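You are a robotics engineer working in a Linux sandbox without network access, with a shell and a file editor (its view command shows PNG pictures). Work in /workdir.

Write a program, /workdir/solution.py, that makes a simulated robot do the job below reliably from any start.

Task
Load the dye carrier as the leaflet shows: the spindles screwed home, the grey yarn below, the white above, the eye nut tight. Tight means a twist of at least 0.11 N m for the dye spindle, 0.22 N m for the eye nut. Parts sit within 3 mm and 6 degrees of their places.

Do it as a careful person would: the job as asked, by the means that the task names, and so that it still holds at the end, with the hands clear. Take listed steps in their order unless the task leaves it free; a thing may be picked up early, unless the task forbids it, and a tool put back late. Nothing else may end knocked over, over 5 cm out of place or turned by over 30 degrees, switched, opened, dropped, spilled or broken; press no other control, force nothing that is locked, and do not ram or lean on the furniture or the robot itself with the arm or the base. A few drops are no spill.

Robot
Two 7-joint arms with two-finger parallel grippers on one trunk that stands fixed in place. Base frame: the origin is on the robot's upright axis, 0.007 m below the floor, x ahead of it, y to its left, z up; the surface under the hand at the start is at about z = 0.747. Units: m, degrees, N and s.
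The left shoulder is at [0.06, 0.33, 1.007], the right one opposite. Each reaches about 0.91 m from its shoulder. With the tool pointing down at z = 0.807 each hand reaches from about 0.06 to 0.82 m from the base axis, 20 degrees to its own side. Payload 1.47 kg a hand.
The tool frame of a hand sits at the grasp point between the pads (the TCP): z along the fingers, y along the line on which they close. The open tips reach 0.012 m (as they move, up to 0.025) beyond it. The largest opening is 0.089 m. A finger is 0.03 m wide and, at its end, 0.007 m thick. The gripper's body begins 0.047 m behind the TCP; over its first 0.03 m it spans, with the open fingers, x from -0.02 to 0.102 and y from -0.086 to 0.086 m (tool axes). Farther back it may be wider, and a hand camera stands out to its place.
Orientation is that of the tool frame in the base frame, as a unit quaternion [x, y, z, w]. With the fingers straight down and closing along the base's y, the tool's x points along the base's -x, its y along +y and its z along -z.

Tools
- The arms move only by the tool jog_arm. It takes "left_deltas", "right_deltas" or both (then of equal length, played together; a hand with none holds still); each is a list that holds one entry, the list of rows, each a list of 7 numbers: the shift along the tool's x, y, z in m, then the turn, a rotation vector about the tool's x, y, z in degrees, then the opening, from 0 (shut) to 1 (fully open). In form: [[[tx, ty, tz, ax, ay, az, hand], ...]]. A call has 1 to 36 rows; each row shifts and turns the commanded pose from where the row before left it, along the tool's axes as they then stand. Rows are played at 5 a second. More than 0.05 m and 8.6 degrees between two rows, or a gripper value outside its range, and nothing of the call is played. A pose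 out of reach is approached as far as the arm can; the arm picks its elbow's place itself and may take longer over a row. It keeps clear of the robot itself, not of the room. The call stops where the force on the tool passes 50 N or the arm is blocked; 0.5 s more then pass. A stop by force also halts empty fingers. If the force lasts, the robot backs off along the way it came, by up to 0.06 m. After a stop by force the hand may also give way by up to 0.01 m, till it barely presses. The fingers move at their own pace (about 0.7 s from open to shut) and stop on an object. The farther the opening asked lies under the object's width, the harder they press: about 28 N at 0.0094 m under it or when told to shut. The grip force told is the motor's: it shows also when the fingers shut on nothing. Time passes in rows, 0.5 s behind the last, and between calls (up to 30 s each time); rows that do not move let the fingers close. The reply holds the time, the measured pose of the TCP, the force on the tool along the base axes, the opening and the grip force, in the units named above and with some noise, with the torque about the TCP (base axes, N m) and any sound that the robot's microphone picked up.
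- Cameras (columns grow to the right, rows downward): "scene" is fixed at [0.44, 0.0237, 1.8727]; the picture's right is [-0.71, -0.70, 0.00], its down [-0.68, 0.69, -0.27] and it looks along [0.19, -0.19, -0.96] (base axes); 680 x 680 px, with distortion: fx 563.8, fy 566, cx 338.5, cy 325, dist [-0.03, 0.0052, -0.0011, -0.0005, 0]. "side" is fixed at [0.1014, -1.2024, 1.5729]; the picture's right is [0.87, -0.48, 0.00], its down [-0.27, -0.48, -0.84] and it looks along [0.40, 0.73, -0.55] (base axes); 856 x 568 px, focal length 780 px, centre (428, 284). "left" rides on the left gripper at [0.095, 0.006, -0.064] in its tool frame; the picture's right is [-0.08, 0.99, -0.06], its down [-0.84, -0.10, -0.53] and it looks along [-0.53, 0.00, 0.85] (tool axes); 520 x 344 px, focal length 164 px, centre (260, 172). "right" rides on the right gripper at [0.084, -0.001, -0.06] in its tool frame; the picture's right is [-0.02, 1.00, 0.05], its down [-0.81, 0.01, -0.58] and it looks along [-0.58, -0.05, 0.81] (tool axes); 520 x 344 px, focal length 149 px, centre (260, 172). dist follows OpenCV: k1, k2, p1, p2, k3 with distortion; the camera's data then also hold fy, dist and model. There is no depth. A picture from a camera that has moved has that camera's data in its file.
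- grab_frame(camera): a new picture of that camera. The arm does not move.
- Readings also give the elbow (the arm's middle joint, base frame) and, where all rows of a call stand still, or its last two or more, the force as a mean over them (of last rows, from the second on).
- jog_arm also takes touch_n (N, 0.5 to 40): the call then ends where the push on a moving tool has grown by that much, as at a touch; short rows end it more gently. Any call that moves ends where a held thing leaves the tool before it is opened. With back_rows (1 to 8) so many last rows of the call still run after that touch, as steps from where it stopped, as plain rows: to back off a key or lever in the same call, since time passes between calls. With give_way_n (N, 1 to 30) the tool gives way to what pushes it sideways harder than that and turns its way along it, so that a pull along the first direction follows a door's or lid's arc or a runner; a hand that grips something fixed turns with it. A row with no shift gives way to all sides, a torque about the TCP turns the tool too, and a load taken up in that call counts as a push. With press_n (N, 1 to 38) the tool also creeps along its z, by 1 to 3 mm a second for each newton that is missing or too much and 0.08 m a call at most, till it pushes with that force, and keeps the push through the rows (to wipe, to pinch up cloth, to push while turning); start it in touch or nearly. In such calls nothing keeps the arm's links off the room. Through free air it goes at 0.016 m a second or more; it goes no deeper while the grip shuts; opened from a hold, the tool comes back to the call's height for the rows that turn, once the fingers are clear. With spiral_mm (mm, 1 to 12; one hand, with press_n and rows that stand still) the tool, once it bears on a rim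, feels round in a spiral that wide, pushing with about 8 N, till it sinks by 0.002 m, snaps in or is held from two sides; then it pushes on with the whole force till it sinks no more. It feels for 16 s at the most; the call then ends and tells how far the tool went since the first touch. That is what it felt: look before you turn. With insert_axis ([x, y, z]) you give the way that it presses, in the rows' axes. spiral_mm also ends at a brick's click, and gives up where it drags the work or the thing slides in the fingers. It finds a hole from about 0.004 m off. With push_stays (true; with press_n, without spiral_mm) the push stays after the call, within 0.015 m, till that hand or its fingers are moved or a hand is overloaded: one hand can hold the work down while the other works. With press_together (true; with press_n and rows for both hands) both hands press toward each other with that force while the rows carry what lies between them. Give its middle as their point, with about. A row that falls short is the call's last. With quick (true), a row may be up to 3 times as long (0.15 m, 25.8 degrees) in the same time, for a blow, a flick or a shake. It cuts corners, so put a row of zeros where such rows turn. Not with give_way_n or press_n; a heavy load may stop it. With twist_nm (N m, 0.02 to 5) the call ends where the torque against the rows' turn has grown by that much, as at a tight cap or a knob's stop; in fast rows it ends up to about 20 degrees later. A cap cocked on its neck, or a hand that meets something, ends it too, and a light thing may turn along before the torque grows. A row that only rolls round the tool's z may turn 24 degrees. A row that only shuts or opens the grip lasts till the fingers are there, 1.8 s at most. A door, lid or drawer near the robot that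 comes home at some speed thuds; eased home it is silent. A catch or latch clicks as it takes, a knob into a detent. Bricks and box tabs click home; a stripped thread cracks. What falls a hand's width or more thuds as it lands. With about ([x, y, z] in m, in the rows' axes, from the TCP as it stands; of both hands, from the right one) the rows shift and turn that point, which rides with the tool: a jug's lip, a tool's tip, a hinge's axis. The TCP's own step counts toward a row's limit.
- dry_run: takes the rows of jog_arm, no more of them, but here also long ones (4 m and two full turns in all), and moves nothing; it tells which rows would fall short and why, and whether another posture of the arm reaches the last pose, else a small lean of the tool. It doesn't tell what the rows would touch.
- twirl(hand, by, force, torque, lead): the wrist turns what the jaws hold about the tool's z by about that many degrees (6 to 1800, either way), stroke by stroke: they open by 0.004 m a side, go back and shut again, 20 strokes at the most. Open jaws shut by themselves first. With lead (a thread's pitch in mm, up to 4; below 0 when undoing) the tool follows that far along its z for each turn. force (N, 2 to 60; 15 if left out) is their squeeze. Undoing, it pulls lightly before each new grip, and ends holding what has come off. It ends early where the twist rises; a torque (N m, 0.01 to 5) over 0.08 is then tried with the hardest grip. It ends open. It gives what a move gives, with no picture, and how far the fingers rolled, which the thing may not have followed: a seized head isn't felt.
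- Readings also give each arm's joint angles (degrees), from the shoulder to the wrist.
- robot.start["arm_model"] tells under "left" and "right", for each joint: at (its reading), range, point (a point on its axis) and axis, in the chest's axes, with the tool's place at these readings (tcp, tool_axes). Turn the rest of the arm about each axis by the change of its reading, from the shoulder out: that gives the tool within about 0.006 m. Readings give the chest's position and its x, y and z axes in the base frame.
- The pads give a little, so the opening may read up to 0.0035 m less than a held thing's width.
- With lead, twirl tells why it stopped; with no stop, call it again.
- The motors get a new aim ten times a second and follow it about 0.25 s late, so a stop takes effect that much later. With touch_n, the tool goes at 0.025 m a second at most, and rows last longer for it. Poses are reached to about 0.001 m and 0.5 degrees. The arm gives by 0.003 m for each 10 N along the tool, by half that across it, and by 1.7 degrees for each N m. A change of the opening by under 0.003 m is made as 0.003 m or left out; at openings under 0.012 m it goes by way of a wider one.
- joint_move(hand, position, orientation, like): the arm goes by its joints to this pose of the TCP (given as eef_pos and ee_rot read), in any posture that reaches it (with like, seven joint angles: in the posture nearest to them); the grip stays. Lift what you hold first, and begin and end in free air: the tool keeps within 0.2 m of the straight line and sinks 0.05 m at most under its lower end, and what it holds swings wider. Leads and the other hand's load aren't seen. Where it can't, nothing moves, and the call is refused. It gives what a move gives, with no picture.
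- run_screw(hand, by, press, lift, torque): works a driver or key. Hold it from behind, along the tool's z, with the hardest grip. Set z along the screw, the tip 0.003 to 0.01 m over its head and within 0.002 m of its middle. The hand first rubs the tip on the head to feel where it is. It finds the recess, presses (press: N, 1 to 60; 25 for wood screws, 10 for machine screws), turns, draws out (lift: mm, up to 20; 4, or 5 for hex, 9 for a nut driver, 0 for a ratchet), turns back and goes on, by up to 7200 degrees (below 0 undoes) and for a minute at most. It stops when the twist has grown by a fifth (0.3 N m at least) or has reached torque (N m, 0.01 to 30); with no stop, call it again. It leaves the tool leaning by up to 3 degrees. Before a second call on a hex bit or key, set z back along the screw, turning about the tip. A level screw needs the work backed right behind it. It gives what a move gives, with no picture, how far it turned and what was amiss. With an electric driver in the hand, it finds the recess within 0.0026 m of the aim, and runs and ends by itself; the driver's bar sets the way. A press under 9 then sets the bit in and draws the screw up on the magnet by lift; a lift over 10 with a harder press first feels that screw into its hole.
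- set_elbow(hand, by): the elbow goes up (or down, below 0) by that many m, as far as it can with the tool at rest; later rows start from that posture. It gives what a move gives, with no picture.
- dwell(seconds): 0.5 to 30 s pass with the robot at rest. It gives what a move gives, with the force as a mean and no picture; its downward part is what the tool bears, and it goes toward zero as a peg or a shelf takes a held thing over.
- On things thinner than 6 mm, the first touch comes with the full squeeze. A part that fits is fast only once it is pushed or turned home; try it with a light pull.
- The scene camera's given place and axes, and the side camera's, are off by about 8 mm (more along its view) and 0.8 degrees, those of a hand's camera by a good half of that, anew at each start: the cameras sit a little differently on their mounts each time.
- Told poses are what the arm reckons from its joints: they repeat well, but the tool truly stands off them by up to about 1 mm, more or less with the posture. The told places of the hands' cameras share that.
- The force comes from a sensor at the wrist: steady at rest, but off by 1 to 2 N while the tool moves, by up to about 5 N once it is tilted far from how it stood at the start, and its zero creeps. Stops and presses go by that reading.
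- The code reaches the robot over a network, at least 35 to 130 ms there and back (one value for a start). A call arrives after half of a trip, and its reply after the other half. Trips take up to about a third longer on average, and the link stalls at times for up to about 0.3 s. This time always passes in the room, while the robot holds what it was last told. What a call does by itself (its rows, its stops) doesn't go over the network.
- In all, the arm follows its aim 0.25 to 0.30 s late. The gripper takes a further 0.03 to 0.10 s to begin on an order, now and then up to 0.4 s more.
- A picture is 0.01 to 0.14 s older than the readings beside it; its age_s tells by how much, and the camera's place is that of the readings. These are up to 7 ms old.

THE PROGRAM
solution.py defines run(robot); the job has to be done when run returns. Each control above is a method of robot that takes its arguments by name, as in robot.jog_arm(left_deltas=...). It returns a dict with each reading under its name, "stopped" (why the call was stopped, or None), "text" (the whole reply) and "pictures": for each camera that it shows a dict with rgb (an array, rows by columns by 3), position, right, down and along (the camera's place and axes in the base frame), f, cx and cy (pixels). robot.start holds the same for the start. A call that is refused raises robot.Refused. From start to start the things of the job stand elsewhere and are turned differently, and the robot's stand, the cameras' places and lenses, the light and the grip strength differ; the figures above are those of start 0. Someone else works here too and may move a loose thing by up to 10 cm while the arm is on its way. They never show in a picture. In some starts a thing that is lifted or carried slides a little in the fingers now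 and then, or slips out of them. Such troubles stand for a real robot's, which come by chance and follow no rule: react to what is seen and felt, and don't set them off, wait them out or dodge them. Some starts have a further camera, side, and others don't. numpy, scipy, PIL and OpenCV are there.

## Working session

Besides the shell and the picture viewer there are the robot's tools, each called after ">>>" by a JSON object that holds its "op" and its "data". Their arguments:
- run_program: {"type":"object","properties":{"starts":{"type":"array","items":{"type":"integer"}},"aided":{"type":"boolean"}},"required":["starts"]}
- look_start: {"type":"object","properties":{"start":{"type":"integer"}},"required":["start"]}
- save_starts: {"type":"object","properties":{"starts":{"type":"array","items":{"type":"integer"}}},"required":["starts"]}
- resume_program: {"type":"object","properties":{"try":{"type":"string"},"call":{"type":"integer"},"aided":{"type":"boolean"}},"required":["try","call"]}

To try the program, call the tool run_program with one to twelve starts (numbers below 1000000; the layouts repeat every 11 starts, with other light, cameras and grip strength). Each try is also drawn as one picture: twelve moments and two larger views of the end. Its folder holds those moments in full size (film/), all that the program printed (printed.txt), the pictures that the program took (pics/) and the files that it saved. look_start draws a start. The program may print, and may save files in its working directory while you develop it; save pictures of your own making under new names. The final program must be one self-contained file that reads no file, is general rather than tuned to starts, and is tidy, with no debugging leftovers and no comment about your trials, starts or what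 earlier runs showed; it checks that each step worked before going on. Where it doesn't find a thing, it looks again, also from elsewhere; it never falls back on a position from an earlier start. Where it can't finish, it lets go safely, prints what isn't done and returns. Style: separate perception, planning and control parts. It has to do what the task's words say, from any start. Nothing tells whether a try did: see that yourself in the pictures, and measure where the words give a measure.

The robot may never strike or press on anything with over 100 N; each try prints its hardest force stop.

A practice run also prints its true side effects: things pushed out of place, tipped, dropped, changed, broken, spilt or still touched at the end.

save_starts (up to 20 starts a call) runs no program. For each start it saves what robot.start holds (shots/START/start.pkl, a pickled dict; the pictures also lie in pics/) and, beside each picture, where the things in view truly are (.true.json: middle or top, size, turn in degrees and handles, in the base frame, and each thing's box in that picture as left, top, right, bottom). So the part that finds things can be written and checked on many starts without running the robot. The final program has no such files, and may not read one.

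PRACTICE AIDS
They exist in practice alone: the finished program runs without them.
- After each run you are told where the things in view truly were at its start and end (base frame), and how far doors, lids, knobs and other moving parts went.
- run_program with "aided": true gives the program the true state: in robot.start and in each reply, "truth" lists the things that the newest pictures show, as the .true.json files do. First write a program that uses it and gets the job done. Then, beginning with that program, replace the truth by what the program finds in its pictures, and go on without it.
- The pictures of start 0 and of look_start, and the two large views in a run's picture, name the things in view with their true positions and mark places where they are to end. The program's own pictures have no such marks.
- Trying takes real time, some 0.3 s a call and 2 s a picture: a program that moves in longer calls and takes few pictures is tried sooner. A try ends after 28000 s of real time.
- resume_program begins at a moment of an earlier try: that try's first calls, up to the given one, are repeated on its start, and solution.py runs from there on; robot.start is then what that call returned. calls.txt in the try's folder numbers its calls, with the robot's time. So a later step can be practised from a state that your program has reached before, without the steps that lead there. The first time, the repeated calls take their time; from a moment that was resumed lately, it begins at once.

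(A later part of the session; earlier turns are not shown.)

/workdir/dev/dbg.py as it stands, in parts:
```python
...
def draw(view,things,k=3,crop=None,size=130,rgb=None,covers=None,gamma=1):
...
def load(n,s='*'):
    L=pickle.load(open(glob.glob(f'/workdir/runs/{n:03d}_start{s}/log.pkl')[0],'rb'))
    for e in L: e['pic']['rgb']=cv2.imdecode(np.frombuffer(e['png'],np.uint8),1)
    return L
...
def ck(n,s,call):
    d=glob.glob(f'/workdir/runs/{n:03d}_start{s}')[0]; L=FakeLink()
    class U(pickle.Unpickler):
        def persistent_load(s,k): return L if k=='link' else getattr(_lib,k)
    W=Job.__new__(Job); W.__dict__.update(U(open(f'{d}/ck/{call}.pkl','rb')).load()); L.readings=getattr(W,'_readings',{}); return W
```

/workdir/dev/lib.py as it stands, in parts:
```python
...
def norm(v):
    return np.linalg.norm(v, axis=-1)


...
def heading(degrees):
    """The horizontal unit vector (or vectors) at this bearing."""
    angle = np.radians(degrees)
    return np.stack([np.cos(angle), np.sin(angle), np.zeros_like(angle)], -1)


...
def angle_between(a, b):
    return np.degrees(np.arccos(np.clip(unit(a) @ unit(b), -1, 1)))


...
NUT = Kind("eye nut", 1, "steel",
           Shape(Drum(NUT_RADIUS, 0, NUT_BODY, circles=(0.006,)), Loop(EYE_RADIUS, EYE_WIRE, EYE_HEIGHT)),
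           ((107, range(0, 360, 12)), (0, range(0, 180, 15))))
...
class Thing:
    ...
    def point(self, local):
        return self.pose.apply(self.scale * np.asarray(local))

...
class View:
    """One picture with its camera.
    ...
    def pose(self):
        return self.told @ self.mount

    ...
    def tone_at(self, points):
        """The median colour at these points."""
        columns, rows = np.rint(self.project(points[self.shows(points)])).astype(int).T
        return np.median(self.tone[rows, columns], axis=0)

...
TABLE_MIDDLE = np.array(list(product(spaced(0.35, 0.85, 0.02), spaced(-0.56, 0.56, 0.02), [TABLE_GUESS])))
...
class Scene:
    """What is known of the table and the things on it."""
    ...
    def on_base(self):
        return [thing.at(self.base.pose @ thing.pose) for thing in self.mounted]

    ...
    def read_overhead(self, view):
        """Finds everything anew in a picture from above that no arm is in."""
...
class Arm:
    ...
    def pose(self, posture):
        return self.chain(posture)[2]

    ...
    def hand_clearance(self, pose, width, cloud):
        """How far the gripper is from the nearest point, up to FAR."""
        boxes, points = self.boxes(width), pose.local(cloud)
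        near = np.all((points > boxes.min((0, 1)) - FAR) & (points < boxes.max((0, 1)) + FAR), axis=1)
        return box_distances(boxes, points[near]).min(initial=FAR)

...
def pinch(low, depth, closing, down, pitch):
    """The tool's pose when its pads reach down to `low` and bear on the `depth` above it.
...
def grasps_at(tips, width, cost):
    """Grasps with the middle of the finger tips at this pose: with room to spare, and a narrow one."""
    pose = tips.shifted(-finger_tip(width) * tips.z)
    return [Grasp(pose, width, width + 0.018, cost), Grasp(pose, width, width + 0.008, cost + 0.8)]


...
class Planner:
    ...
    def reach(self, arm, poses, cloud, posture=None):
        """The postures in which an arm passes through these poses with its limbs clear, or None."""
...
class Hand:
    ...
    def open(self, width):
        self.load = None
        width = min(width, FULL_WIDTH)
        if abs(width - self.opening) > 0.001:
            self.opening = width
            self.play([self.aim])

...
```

View /workdir/v/a.png

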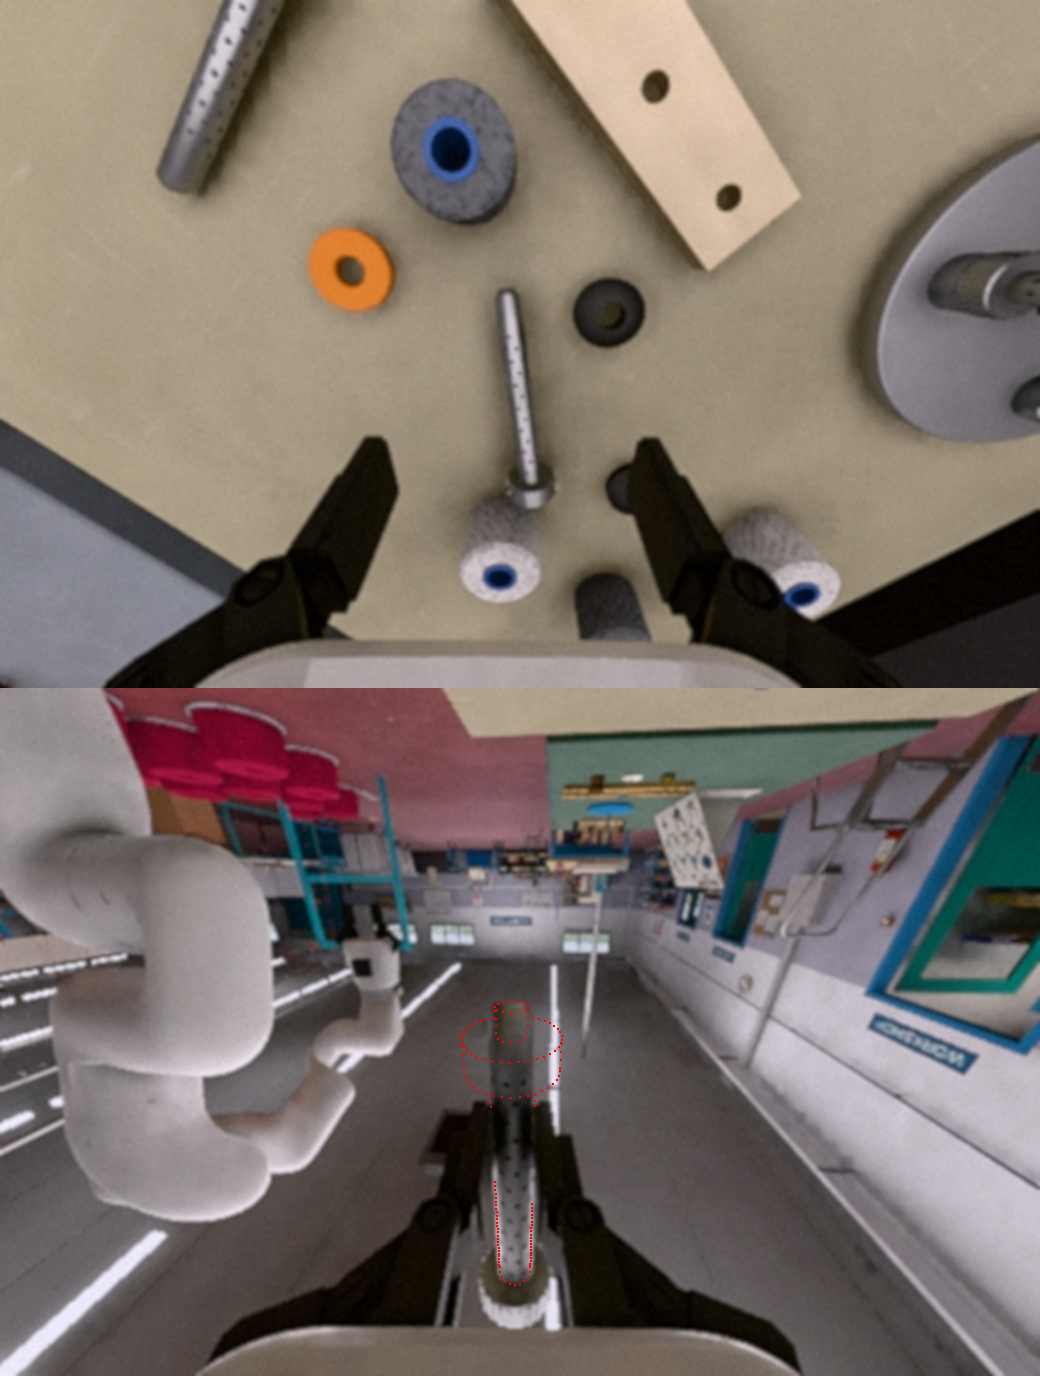

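```bash
cd /workdir && ./tr 25 1 35 38; ./tr 25 1 238 241; ./tr 25 2 21 25; ./tr 25 9 16 19; ./t 25 0 | sed -n '/CHECKPOINT 278/,$p' | grep -E "SEE|MISHAP" | head -5; ./t 25 10 | grep -E "SURVEY" | tail -1 | cut -c1-10;  grep SURVEY runs/025_start10/trace.txt | tail -1; ./t 25 6 | grep -c .;  grep SURVEY runs/025_start6/trace.txt | tail -1
```

```text
35 72.2 r travel/swing/joint_move 0.6497 0.0335 0.8934 F 0.4 0.0 0.0 w 0.0519 q7 -131.4 
36 76.0 r prepare/slide_base/feel 0.675 0.0772 0.8377 F 0.5 0.0 0.2 w 0.0519 q7 -134.7 
37 77.3 r prepare/slide_base/grip 0.6775 0.0754 0.8386 F 3.9 -0.9 0.0 w 0.0168 q7 -134.8 
38 80.4 r prepare/slide_base/move 0.6078 0.1098 0.8372 F 10.2 -9.2 1.9 w 0.0164 q7 -148.9 
MISHAP the right hand fell short of its aim
CHECKPOINT 38 mishap
238 470.6 r travel/swing/joint_move 0.3068 0.3273 0.9928 F 0.2 0.1 0.0 w 0.048 q7 -157.7 
239 474.4 r travel/swing/joint_move 0.0104 0.2358 0.8474 F 0.0 0.2 0.0 w 0.048 q7 -75.2 
REFUSED joint_move was refused: it found no way there; nothing moved [71.0, 18.0, -5.0, 121.0, -74.0, 37.0, -63.0] [0.37, 0.152, 0.865]
REFUSED joint_move was refused: it found no way there; nothing moved [75.0, 19.0, 9.0, 122.0, -78.0, 35.0, -69.0] [0.198, 0.222, 0.85]
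REFUSED joint_move was refused: it found no way there; nothing moved [76.0, 19.0, 16.0, 122.0, -81.0, 35.0, -72.0] [0.105, 0.236, 0.847]
REFUSED joint_move was refused: it found no way there; nothing moved [77.0, 19.0, 20.0, 123.0, -82.0, 34.0, -74.0] [0.058, 0.238, 0.847]
REFUSED joint_move was refused: it found no way there; nothing moved [78.0, 19.0, 21.0, 123.0, -82.0, 34.0, -74.0] [0.034, 0.237, 0.847]
240 476.6 r swing/swing/feel 0.031 0.237 0.8467 F -0.1 0.2 -0.3 w 0.048 q7 -74.9  right hand out of reach, approached as far as the arm can: row 5 (row 5: the arm would m
REFUSED joint_move was refused: it found no way there; nothing moved [77.0, 19.0, 20.0, 123.0, -82.0, 34.0, -74.0] [0.058, 0.238, 0.847]
241 477.6 r swing/swing/feel 0.0307 0.237 0.8467 F -0.2 0.2 -0.5 w 0.048 q7 -74.9  right hand out of reach, approached as far as the arm can: row 1 (row 1: the arm would me
MISHAP the right hand fell short of its aim
CHECKPOINT 241 mishap
21 50.8 r travel/swing/joint_move 0.6429 -0.1059 1.0212 F 1.6 -1.7 0.5 w 0.0521 q7 -110.6 
22 52.0 r travel/swing/joint_move 0.643 -0.1061 0.8883 F 1.5 -1.8 0.8 w 0.0521 q7 -132.6 
23 55.7 r prepare/slide_base/feel 0.6667 -0.0614 0.8322 F 1.5 -1.6 0.9 w 0.0521 q7 -137.8 
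24 56.9 r prepare/slide_base/grip 0.6668 -0.0614 0.8325 F 1.2 -1.5 0.6 w 0.0173 q7 -137.9 
25 60.7 r prepare/slide_base/move 0.5663 -0.0138 0.831 F 10.7 -11.2 0.6 w 0.0173 q7 -152.6 
MISHAP the right hand fell short of its aim
CHECKPOINT 25 mishap
16 PIC 1 right prepare/look_at_base/look
   SEE True  m=[0.6344, -0.0861, 0.8144] yaw=15.4  s=0.9309 sc=0.92 moved [-1.2, 2.7, 0.0] err [-2.6, -1.1, -1.6]
17 39.9 r travel/swing/joint_move 0.4669 -0.0966 0.8537 F 0.2 -0.1 0.4 w 0.0888 q7 -0.2 
18 PIC 2 right shift/pick/look
   SEE False grey package m=[0.4668, -0.0963, 0.752] yaw=0.0  s=0.9309 sc=0.96 moved [0.0, 0.0, 0.0] err [-26.2, -77.3, 0.0]
MISHAP the grey package isn't where it was
CHECKPOINT 18 mishap
19 41.4 r recover/let_go 0.4669 -0.0965 0.9134 F -0.1 0.4 -0.1 w 0.0888 q7 -0.3 
   SEE True dye spindle m=[0.814, 0.2483, 0.7598] yaw=90.1 z=[0.998, 0.002, -0.058] s=0.9873 sc=0.63 moved [1.8, 3.7, -0.0] err [0.0, 3.3, 0.8]
   SEE True dye spindle m=[0.7239, 0.4046, 0.7635] yaw=102.2 z=[0.97, 0.21, -0.122] s=0.9873 sc=0.78 moved [3.9, 1.8, 3.6] err [3.9, 1.6, 4.5]
   SEE True dye spindle m=[0.7212, 0.4029, 0.7639] yaw=102.1 z=[0.97, 0.208, -0.128] s=0.9873 sc=0.80 moved [1.2, 0.1, 4.0] err [4.2, 0.9, 4.9]
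   SEE True dye spindle m=[0.7212, 0.403, 0.7639] yaw=101.3 z=[0.972, 0.195, -0.128] s=0.9873 sc=0.79 moved [1.2, 0.2, 4.0] err [4.2, 1.0, 4.9]
MISHAP there is no way to take a dye spindle
   SURVEY 
   SURVEY base(0.54,-0.03,0.96) spacer(0.51,0.17,0.99) spacer(0.76,0.17,0.99) washer(0.58,-0.29,0.98) spacer(0.91,-0.34,0.98) white(0.37,0.11,0.97) grey(0.63,0.18,0.95) grey(0.50,-0.43,0.94) white(0.42,-0.14,0.93) grey(0.79,0.03,0.93) white(0.71,-0.31,0.89) plate(0.78,-0.44,0.88) cone(0.40,0.23,0.94) cone(0.39,0.23,0.92) cone(0.51,-0.21,0.91) spindle(0.62,0.26,0.67) spindle(0.53,0.38,0.64) spindle(0.53,0.38,0.64) nut(0.64,-0.49,0.66) leaflet(0.97,0.02,0.94) rack(0.67,0.11,0.87) block(0.76,-0.46,0.71)
843
   SURVEY base(0.47,0.07,0.74) nut(0.98,0.30,0.43) leaflet(0.94,0.08,0.92) rack(0.65,0.29,0.84) block(0.72,-0.28,0.63)
```

```bash
cd /workdir && grep SURVEY runs/025_start6/trace.txt | head -1 | sed 's/.*spindle/spindle/'; cat > /tmp/a.py <<'E'
exec(open('/workdir/dev/dbg.py').read())
for s,c in((2,'143m'),(7,'155m')):
    W=ck(25,s,c); P=W.planner; sp=W.scene.on_base[-1]; print(W.scene.base.pose.p,sp.pose.p)
    cloud=W.scene.cloud(); collar=sp.point(.016*Z); cloud = cloud[(norm(cloud - collar) > 0.03) & (norm(cloud - collar) < 0.45)]
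    for pitch in(46,-46,56,-56):
        o=[]
        for yaw in range(0,360,20):
            g=grasps_at(pinch(collar-.004*Z,.01,heading(yaw),-Z,pitch),.031,0)[0]
            o.append(f"{W.arms[0].hand_clearance(g.pose,g.opening,cloud)*1000:.0f}"+''.join('LR'[i] for i in(0,1) if P.reach(W.arms[i],[g.hover,g.pose],cloud)))
        print(pitch,*o)
L=load(25,6); e=[e for e in L if e['cam']=='scene']; a=e[0]['pic']['rgb'][40:400,250:640]; b=e[-1]['pic']['rgb'][40:400,250:640]
c=cv2.resize(cv2.imread('/workdir/start0/pics/000_side.png')[:,:,::-1],(543,360))
cv2.imwrite('/workdir/v/a.png',np.hstack([a,b,c])[:,:,::-1])
E
python3 /tmp/a.py
```

```text
spindle(0.50,0.17,0.62) nut(0.98,0.29,0.43) leaflet(0.94,0.07,0.92) rack(0.65,0.28,0.84) block(0.72,-0.28,0.65)
[ 0.5618 -0.0137  0.7408] [ 0.6213 -0.0039  0.7564]
46 -7R -7R -7 -7 -7 -7 -7 -7 -7L -7L -7L -13LR -20LR -17LR -20LR -17LR -20LR -12R
-46 -11L -3L -13LR -20LR -17LR -22LR -17LR -20LR -12R -3R 10R 14 17 17 17 17 10 -6L
56 -3R -3R -3 -3 -3 -3 -3 -3 -3L -3L -3L -8LR -15LR -10LR -18LR -10LR -16LR -8R
-56 -17L 1L -11LR -24R -24LR -23LR -23L -22LR -9R 2R 13R 16 16 16 17 16 6 -10L
[ 0.5245 -0.0528  0.747 ] [ 0.5711 -0.0157  0.7624]
46 -17R -7R -7R -7 -7 -7 -7 -7L -7L -7L -7LR -7LR -8LR -18LR -15LR -19LR -19LR -15LR
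-46 -15L -19LR 2LR -8LR -18LR -15LR -20LR -19LR -15LR -17R -6R 4R 12 15 17 -12 -16L -16L
56 -10R -3R -1R -1 -1 -1 -1 -1L -1L -1L -1LR -1LR -5LR -11LR -13LR -14LR -11LR -14R
-56 -23L -19LR 7LR -5LR -16LR -24LR -23L -24LR -23R -13R -3R 10R 16 16 15 -15 -16L -19L
```

View /workdir/v/a.png

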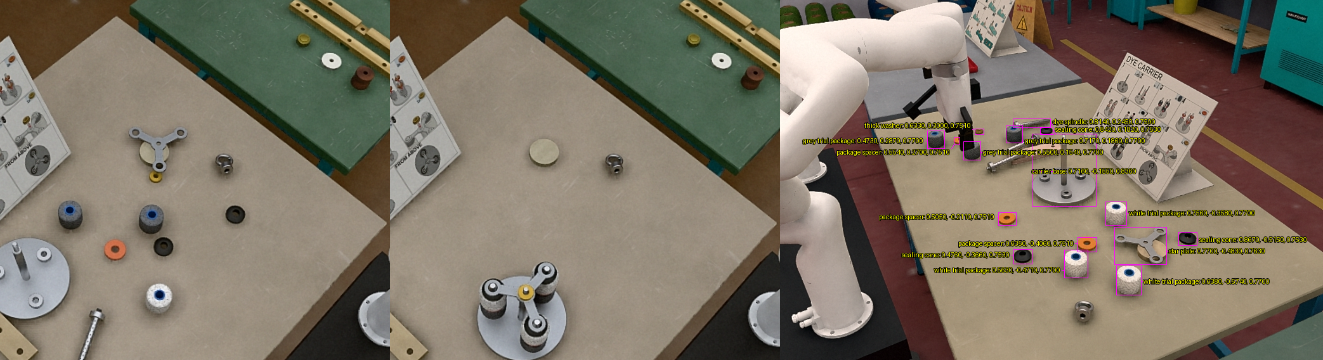

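```bash
cd /workdir && cat dev/all_survey.sh; nproc; cat > dev/t_survey.py <<'E'
exec(open('/workdir/dev/dbg.py').read())
from multiprocessing import Pool
cv2.setNumThreads(1)
def one(s):
    st=pickle.load(open(f'/workdir/shots/{s}/start.pkl','rb')); v=View(st['pictures']['scene']); v.table_tone=v.tone_at(TABLE_MIDDLE)
    S=Scene(); S.read_overhead(v); n=[t for t in S.loose if t.kind is NUT]
    if not n: return np.zeros((120,120,3),np.uint8)
    im=draw(v,[],3,n[0].middle,40,st['pictures']['scene']['rgb']); cv2.putText(im,f'{s} {n[0].score:.2f} {angle_between(n[0].pose.z,Z):.0f}',(2,10),0,.4,(255,255,0)); return im
with Pool(4) as p: ims=p.map(one,range(44))
cv2.imwrite('/workdir/v/a.png',np.vstack([np.hstack(ims[k:k+11]) for k in range(0,44,11)])[:,:,::-1])
E
time OMP_NUM_THREADS=1 python3 dev/t_survey.py
```

```text
cd /workdir; export OMP_NUM_THREADS=1 OPENBLAS_NUM_THREADS=1
(python3 dev/t_survey.py $(seq 40 79) > /tmp/s2.txt &  python3 dev/t_survey.py $(seq 0 39) > /tmp/s1.txt; wait); cat /tmp/s1.txt /tmp/s2.txt > /tmp/s.txt; grep "\[\|NO" /tmp/s.txt | head -12; for c in 2 4 5; do cut -d' ' -f$c /tmp/s.txt | sort | sed -n '1,3p;$p' | tr '\n' ' '; done; echo; grep -o "nut:[0-9]*" /tmp/s.txt | cut -c5- | tr '\n' ','; echo; grep -o "spi:[0-9,]*" /tmp/s.txt | cut -d, -f3 | tr '\n' ','; echo;  grep -o "rac:[0-9]*" /tmp/s.txt | cut -c5- | tr '\n' ','
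2
real	4m25.419s
user	8m41.780s
sys	0m1.039s
```

View /workdir/v/a.png

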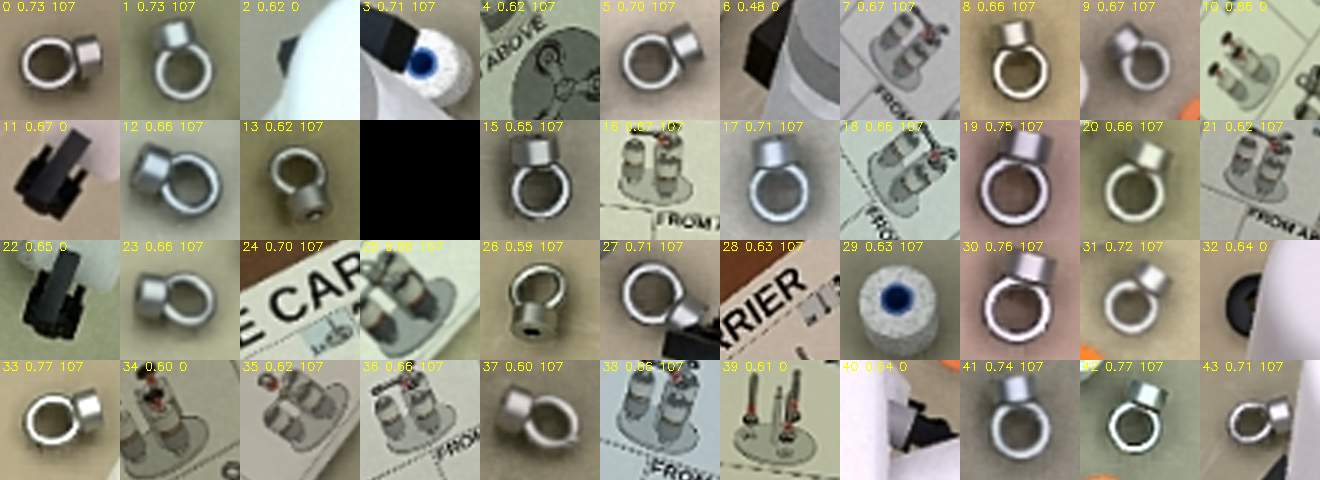

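```bash
cd /workdir && ls && wc -l src/*.py && cat go build.sh sm t tr
```

```text
__pycache__
build.sh
dev
go
pics
runs
shots
sm
solution.py
src
start0
t
tr
v
    16 src/00_head.py
   108 src/10_geometry.py
   256 src/20_shapes.py
   232 src/30_vision.py
   325 src/40_survey.py
   152 src/50_arm.py
   355 src/60_plan.py
   233 src/70_hand.py
   271 src/80_job.py
   228 src/90_load.py
  2176 total
#!/bin/bash
# go "python options" : dev build
cd /workdir; echo "$1" > /tmp/o.py; ./build.sh dev/spy.py /tmp/o.py && python3 -m py_compile solution.py
#!/bin/bash
# usage: build.sh [extra dev files...]  -> dev/lib.py (clean) and solution.py (clean + extras)
cd /workdir
python3 - "$@" <<'P'
import glob,sys
s='\n\n\n'.join(open(f).read().strip('\n') for f in sorted(glob.glob('src/*.py')))+'\n'
open('dev/lib.py','w').write(s)
open('solution.py','w').write(s+''.join('\n\n'+open(f).read() for f in sys.argv[1:]))
P
#!/bin/bash
# sm N : summary of the runs of batch N
for d in $(ls -dv /workdir/runs/$(printf %03d $1)_*); do echo "== $(basename $d) $(grep CHECKPOINT.*step $d/trace.txt | tail -1)"; awk '/CHECKPOINT.*step/{s=$4" "$5; k=$2} /^[0-9]/{c=$1} /^MISHAP/{print "  ",c,"(ck "k")",s,$0} /^[A-Za-z]*Error/&&!/SystemError/{print} /heard/&&!/left the tool/{print "   ",$1,$4,substr($0,index($0,"heard"),30)}' $d/trace.txt | cut -c1-170; done
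#!/bin/bash
# t [batch [start]] : print trace of a run (default last)
if [ -n "$1" ]; then d=$(ls -d /workdir/runs/$(printf %03d $1)_start${2:-*}); else d=$(ls -d /workdir/runs/*/ | tail -1); fi
if grep -q "^SystemError" $d/trace.txt; then sed '/^Traceback/,$d' $d/trace.txt; else cat $d/trace.txt; fi | sed -e 's/carrier base//; s/z=\[-\?0.0, -\?0.0, 1.0\]//; s/persist\///; s/; the comman.*//; s/stopped in row/ST/; s/ (\(left\|right\) hand)//' | cut -c1-190
#!/bin/bash
# tr batch start from to
/workdir/t $1 $2 | awk -v a=$3 -v b=$4 '/^[0-9]/{c=$1} c>=a&&c<=b' | sed 's/ T [-0-9. ]* w / w /'
```

```bash
cd /workdir && cat src/00_head.py src/10_geometry.py src/20_shapes.py
```

```text
"""Loads the dye carrier as its leaflet shows.

Three spindles are screwed into the base.  Each takes a grey package, a spacer, a white package and a
sealing cone.  The star plate, the washer and the eye nut then go on the post.

The file has five parts: geometry, the shapes of things, perception, planning and control.
Units are metres, degrees, newtons and seconds; places are in the robot's base frame unless said otherwise.
"""
from dataclasses import dataclass, replace
from functools import cached_property
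from itertools import product

import cv2
import numpy as np
from scipy.spatial import cKDTree
from scipy.spatial.transform import Rotation
# ======================================================================================================================
# Geometry
# ======================================================================================================================

X, Y, Z = np.eye(3)


def norm(v):
    return np.linalg.norm(v, axis=-1)


def unit(v):
    v = np.asarray(v, float)
    return v / np.maximum(norm(v), 1e-12)[..., None]


def level(v):
    """The horizontal part of a vector."""
    return np.asarray(v) * (1, 1, 0)


def heading(degrees):
    """The horizontal unit vector (or vectors) at this bearing."""
    angle = np.radians(degrees)
    return np.stack([np.cos(angle), np.sin(angle), np.zeros_like(angle)], -1)


def bearing(v):
    return np.degrees(np.arctan2(v[1], v[0]))


def angle_between(a, b):
    return np.degrees(np.arccos(np.clip(unit(a) @ unit(b), -1, 1)))


def wrapped(degrees, period=360):
    return (degrees + period / 2) % period - period / 2


def rotation(vector):
    """The rotation matrix of a rotation vector in degrees."""
    return cv2.Rodrigues(np.radians(np.asarray(vector, float)))[0]


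def rotation_vector(matrix):
    return np.degrees(cv2.Rodrigues(np.ascontiguousarray(matrix))[0].ravel())


def swing(a, b):
    """The shortest rotation that takes direction a to direction b."""
    return rotation(unit(np.cross(a, b)) * angle_between(a, b))


def axes(z, x):
    """The rotation whose z is given and whose x is as near as can be to the one given."""
    z = unit(z)
    x = unit(x - z * (x @ z))
    return np.column_stack([x, np.cross(z, x), z])


def ramp(value, low, high):
    """0 at low, 1 at high, and no further."""
    return np.clip((value - low) / (high - low), 0, 1)


def spaced(low, high, step):
    """Evenly spaced values from low to high, at most step apart."""
    return np.linspace(low, high, int(np.ceil(abs(high - low) / step)) + 1)


class Pose:
    """A place p and an orientation R."""

    def __init__(self, p=(0, 0, 0), R=None):
        self.p = np.array(p, float)
        self.R = np.eye(3) if R is None else np.array(R, float)
        self.x, self.y, self.z = self.R.T

    def __matmul__(self, other):
        return Pose(self.apply(other.p), self.R @ other.R)

    def inverse(self):
        return Pose(-self.p @ self.R, self.R.T)

    def apply(self, points):
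        return np.asarray(points) @ self.R.T + self.p

    def local(self, points):
        return (np.asarray(points) - self.p) @ self.R

    def shifted(self, shift):
        return Pose(self.p + shift, self.R)

    def at_height(self, z):
        return self.shifted((z - self.p[2]) * Z)

    def turned(self, R, about=None):
        about = self.p if about is None else about
        return Pose(about + R @ (self.p - about), R @ self.R)

    def toward(self, other, share):
        """The pose this share of the way to the other."""
        turn = rotation_vector(other.R @ self.R.T)
        return Pose(self.p + share * (other.p - self.p), rotation(share * turn) @ self.R)

    def gap(self, other):
        """Distance and angle to the other pose."""
        return norm(other.p - self.p), norm(rotation_vector(other.R @ self.R.T))
# ======================================================================================================================
# The shapes of things
#
# A solid gives its outline as seen from an eye (points and tangents), points on its surface, and convex hulls
# (planes n.p + c <= 0) that tell what it hides.
# ======================================================================================================================

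FACETS = 16
EDGE_STEP = 0.0025
SKIN_STEP = 0.005


def rim(radius, step):
    """Unit vectors round a circle of this radius."""
    count = int(np.clip(2 * np.pi * radius / step, 12, 120))
    return heading(np.arange(count) * 360 / count)


def segment(a, b):
    """Points and tangents along a straight edge."""
    count = max(1, int(norm(b - a) / EDGE_STEP))
    share = (np.arange(count)[:, None] + 0.5) / count
    return a + share * (b - a), np.tile(unit(b - a), (count, 1))


class Drum:
    """An upright cylinder or cut-off cone.  `circles` are the radii of bores and marks on its faces."""

    def __init__(self, radius, bottom, top, top_radius=None, circles=(), at=(0, 0, 0)):
        self.ends = [(np.add(at, bottom * Z), radius), (np.add(at, top * Z), top_radius or radius)]
        self.circles = circles
        self.slope = (self.ends[1][1] - radius) / (top - bottom)
        normals = heading(np.arange(FACETS) * 360 / FACETS) - self.slope * Z
        offsets = -normals @ self.ends[0][0] - radius * np.cos(np.pi / FACETS)
        sides = np.column_stack([normals, offsets]) / np.hypot(1, self.slope)
        self.hulls = [np.vstack([sides, [0, 0, -1, at[2] + bottom], [0, 0, 1, -at[2] - top]])]

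    def outline(self, eye):
        (low, r_low), (high, r_high) = self.ends
        sight = eye - low
        horizon = r_low + self.slope * sight[2]
        edges = []
        for (centre, radius), faces_eye in zip(self.ends, (eye[2] < low[2], eye[2] > high[2])):
            for r in (radius, *self.circles) if faces_eye else (radius,):
                out = rim(r, EDGE_STEP)
                out = out[faces_eye | (out @ sight > horizon)]
                edges.append((centre + r * out, out[:, [1, 0, 2]] * (-1, 1, 0)))
        if abs(horizon) < norm(sight[:2]):
            aside = np.degrees(np.arccos(horizon / norm(sight[:2])))
            flanks = heading(bearing(sight) + np.array([-aside, aside]))
            edges += [segment(low + r_low * out, high + r_high * out) for out in flanks]
        return edges

    @cached_property
    def skin(self):
        (low, r_low), (high, r_high) = self.ends
        length = np.hypot(norm(high - low), r_high - r_low)
        hoops = [(low + t * (high - low), r_low + t * (r_high - r_low)) for t in spaced(0, 1, SKIN_STEP / length)]
        inner = min(self.circles, default=0.0) + 0.001
        hoops += [(centre, r) for centre, radius in self.ends for r in spaced(inner, radius, SKIN_STEP)[:-1]]
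        return np.vstack([centre + r * rim(r, SKIN_STEP) for centre, r in hoops])


class Box:
    """A box between two corners, turned about z by `yaw`."""

    def __init__(self, low, high, yaw=0, step=SKIN_STEP):
        self.low, self.high, self.R = np.array(low, float), np.array(high, float), rotation(yaw * Z)
        self.step = step
        planes = np.column_stack([np.vstack([self.R.T, -self.R.T]), np.concatenate([-self.high, self.low])])
        self.hulls = [np.resize(planes, (FACETS + 2, 4))]

    @cached_property
    def edges(self):
        corners = np.array(list(product(*zip(self.low, self.high))))
        return [segment(self.R @ a, self.R @ b) for a in corners for b in corners
                if np.sum(a != b) == 1 and np.all(a <= b)]

    def outline(self, eye):
        return self.edges

    @cached_property
    def skin(self):
        grid = np.array(list(product(*(spaced(a, b, self.step) for a, b in zip(self.low, self.high)))))
        return grid[np.any((grid == self.low) | (grid == self.high), axis=1)] @ self.R.T


class Loop:
    """A ring of round wire that stands in the x-z plane."""

    def __init__(self, radius, wire, height):
        self.out = rim(radius, EDGE_STEP)[:, [0, 2, 1]]
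        self.core = height * Z + radius * self.out
        self.wire = wire
        self.hulls = []

    def outline(self, eye):
        along = np.cross(Y, self.out)
        across = unit(np.cross(along, eye - self.core))
        return [(self.core + side * self.wire * across, along) for side in (-1, 1)]

    @cached_property
    def skin(self):
        return np.vstack([self.core[::2] + self.wire * way for way in (self.out[::2], -self.out[::2], Y, -Y)])


class Shape:
    """Solids joined into one body.  Where the solids of a `flat` one run into each other, no edge shows."""

    def __init__(self, *solids, flat=False):
        self.solids, self.flat = solids, flat
        self.hulls = np.array([hull for solid in solids for hull in solid.hulls])
        self.skin = np.vstack([solid.skin for solid in solids])
        self.height = self.skin[:, 2].max()
        self.radius = norm(self.skin[:, :2]).max()
        self.middle = self.height / 2 * Z

    def outline(self, eye):
        points, tangents = map(np.vstack, zip(*(edge for solid in self.solids for edge in solid.outline(eye))))
        if self.flat:
            shows = heights_over(self.hulls, level(points) + self.middle).max(2).min(1) > -0.0003
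            return points[shows], tangents[shows]
        return points, tangents


def heights_over(hulls, points):
    """The signed distance of each point from each plane of each hull."""
    planes = hulls.reshape(-1, 4)
    return (points @ planes[:, :3].T + planes[:, 3]).reshape(len(points), *hulls.shape[:2])


def placed_hulls(hulls, pose, scale=1.0, grown=0.0):
    normals = hulls[..., :3] @ pose.R.T
    return np.concatenate([normals, (scale * hulls[..., 3] - normals @ pose.p - grown)[..., None]], -1)


def hidden(points, eye, hulls):
    """Which points have one of the hulls between them and the eye."""
    near = heights_over(hulls, points).astype(np.float32)
    slope = heights_over(hulls, eye[None]).astype(np.float32) - near
    with np.errstate(divide="ignore", invalid="ignore"):
        crossing = -near / slope
    enter = np.where(slope < 0, crossing, 0).max(2, initial=0)
    leave = np.where(slope >= 0, crossing, 1).min(2, initial=1)
    return np.any(enter < leave, axis=1)


@dataclass(frozen=True, eq=False)
class Kind:
    """A kind of thing.  Its frame has z up as it is mounted, and the origin in the middle of its underside.

    `rests` lists the ways in which it may lie: the tilt of its z, and the bearings that look different.
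    """
    name: str
    count: int
    colour: str
    shape: Shape
    rests: tuple = ((0, (0,)),)

    def attitudes(self):
        return [rotation(yaw * Z) @ rotation(tilt * X) for tilt, yaws in self.rests for yaw in yaws]


# The kit's proportions.  Its true size is found at each start, as a scale common to all parts.
PLATE_RADIUS, PLATE_TOP = 0.095, 0.012
SEAT_CIRCLE, BOSS_RADIUS, BOSS_TOP = 0.062, 0.015, 0.026
POST_RADIUS, POST_SHOULDER, POST_TOP = 0.009, 0.153, 0.180
STUD_RADIUS, STUD_LENGTH = 0.005, 0.010
COLLAR_RADIUS, COLLAR_TOP = 0.016, 0.022
ROD_RADIUS, SPINDLE_LENGTH = 0.008, 0.150
NUT_RADIUS, NUT_BODY, EYE_RADIUS, EYE_WIRE, EYE_HEIGHT = 0.015, 0.016, 0.016, 0.004, 0.034
STAR_ARM, STAR_THICKNESS, BLOCK_TOP = 0.009, 0.005, 0.0148
SEAT_BEARINGS = (0, 120, 240)
SEATS = SEAT_CIRCLE * heading(np.array(SEAT_BEARINGS))
SPINDLE_FOOT = BOSS_TOP - STUD_LENGTH
THREAD_PITCH = 0.0015


def spindle_solids(at):
    return (Drum(STUD_RADIUS, 0, STUD_LENGTH, at=at), Drum(COLLAR_RADIUS, STUD_LENGTH, COLLAR_TOP, at=at),
            Drum(ROD_RADIUS, COLLAR_TOP, 0.146, at=at), Drum(ROD_RADIUS, 0.146, SPINDLE_LENGTH, 0.0055, at=at))


PACKAGE = Shape(Drum(0.0268, 0.002, 0.0437), Drum(0.0115, 0, 0.046, circles=(0.0088,)))
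PACKAGE_RESTS = ((0, (0,)), (90, range(0, 180, 12)))
BASE = Kind("carrier base", 1, "steel",
            Shape(Drum(PLATE_RADIUS, 0, PLATE_TOP), Drum(POST_RADIUS, PLATE_TOP, POST_SHOULDER),
                  Drum(STUD_RADIUS, POST_SHOULDER, POST_TOP),
                  *(Drum(BOSS_RADIUS, PLATE_TOP, BOSS_TOP, circles=(0.0065,), at=seat) for seat in SEATS)),
            ((0, range(0, 120, 4)),))
SPINDLE = Kind("dye spindle", 3, "steel", Shape(*spindle_solids((0, 0, 0))), ((94, range(0, 360, 3)),))
CARRIER = replace(BASE, shape=Shape(*BASE.shape.solids,
                                    *(solid for seat in SEATS for solid in spindle_solids(seat + SPINDLE_FOOT * Z))))
GREY = Kind("grey package", 3, "grey", PACKAGE, PACKAGE_RESTS)
SPACER = Kind("package spacer", 3, "orange", Shape(Drum(0.024, 0, 0.009, circles=(0.0088,))))
WHITE = Kind("white package", 3, "white", PACKAGE, PACKAGE_RESTS)
CONE = Kind("sealing cone", 3, "black", Shape(Drum(0.022, 0, 0.007), Drum(0.022, 0.007, 0.013, 0.013, (0.0088,))))
STAR = Kind("star plate", 1, "steel",
            Shape(Drum(0.018, 0, STAR_THICKNESS, circles=(0.006,)),
                  *(Drum(0.016, 0, STAR_THICKNESS, circles=(0.0095,), at=seat) for seat in SEATS),
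                  *(Box((0.012, -STAR_ARM, 0), (0.051, STAR_ARM, STAR_THICKNESS), yaw) for yaw in SEAT_BEARINGS),
                  flat=True),
            ((0, range(0, 120, 3)),))
WASHER = Kind("thick washer", 1, "yellow", Shape(Drum(0.015, 0, 0.008, circles=(0.006,))))
NUT = Kind("eye nut", 1, "steel",
           Shape(Drum(NUT_RADIUS, 0, NUT_BODY, circles=(0.006,)), Loop(EYE_RADIUS, EYE_WIRE, EYE_HEIGHT)),
           ((107, range(0, 360, 12)), (0, range(0, 180, 15))))
RACK = Kind("rack", 1, "wood",
            Shape(Box((-0.088, -0.028, 0), (0.088, 0.028, 0.024)),
                  *(Drum(0.0055, 0.0235, 0.024, at=(x, 0, 0)) for x in (-0.062, 0, 0.062))),
            ((0, range(0, 180, 3)),))
BLOCK = Kind("block", 1, "wood", Shape(Drum(0.0385, 0, BLOCK_TOP)))
LEAFLET = Kind("leaflet", 1, "steel", Shape(Box((-0.225, -0.001, 0), (0.225, 0.001, 0.32), step=0.01)),
               ((30, range(60, 121, 2)),))


@dataclass(eq=False)
class Thing:
    """One thing at its place.  `score`, from 0 to 1, tells how well it matched the last picture."""
    kind: Kind
    pose: Pose
    scale: float
    score: float = 0.0

    def point(self, local):
        return self.pose.apply(self.scale * np.asarray(local))

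    def at(self, pose):
        return replace(self, pose=pose)

    def resting_on(self, z):
        return self.at(self.pose.shifted((z - self.skin[:, 2].min()) * Z))

    def hulls(self, grown=0.0):
        return placed_hulls(self.kind.shape.hulls, self.pose, self.scale, grown)

    @property
    def middle(self):
        return self.point(self.kind.shape.middle)

    @property
    def skin(self):
        return self.point(self.kind.shape.skin)

    @property
    def height(self):
        return self.scale * self.kind.shape.height

    @property
    def radius(self):
        return self.scale * self.kind.shape.radius

    @property
    def extent(self):
        """The radius of a ball round its middle that holds all of it."""
        return np.hypot(self.radius, self.height / 2)
```

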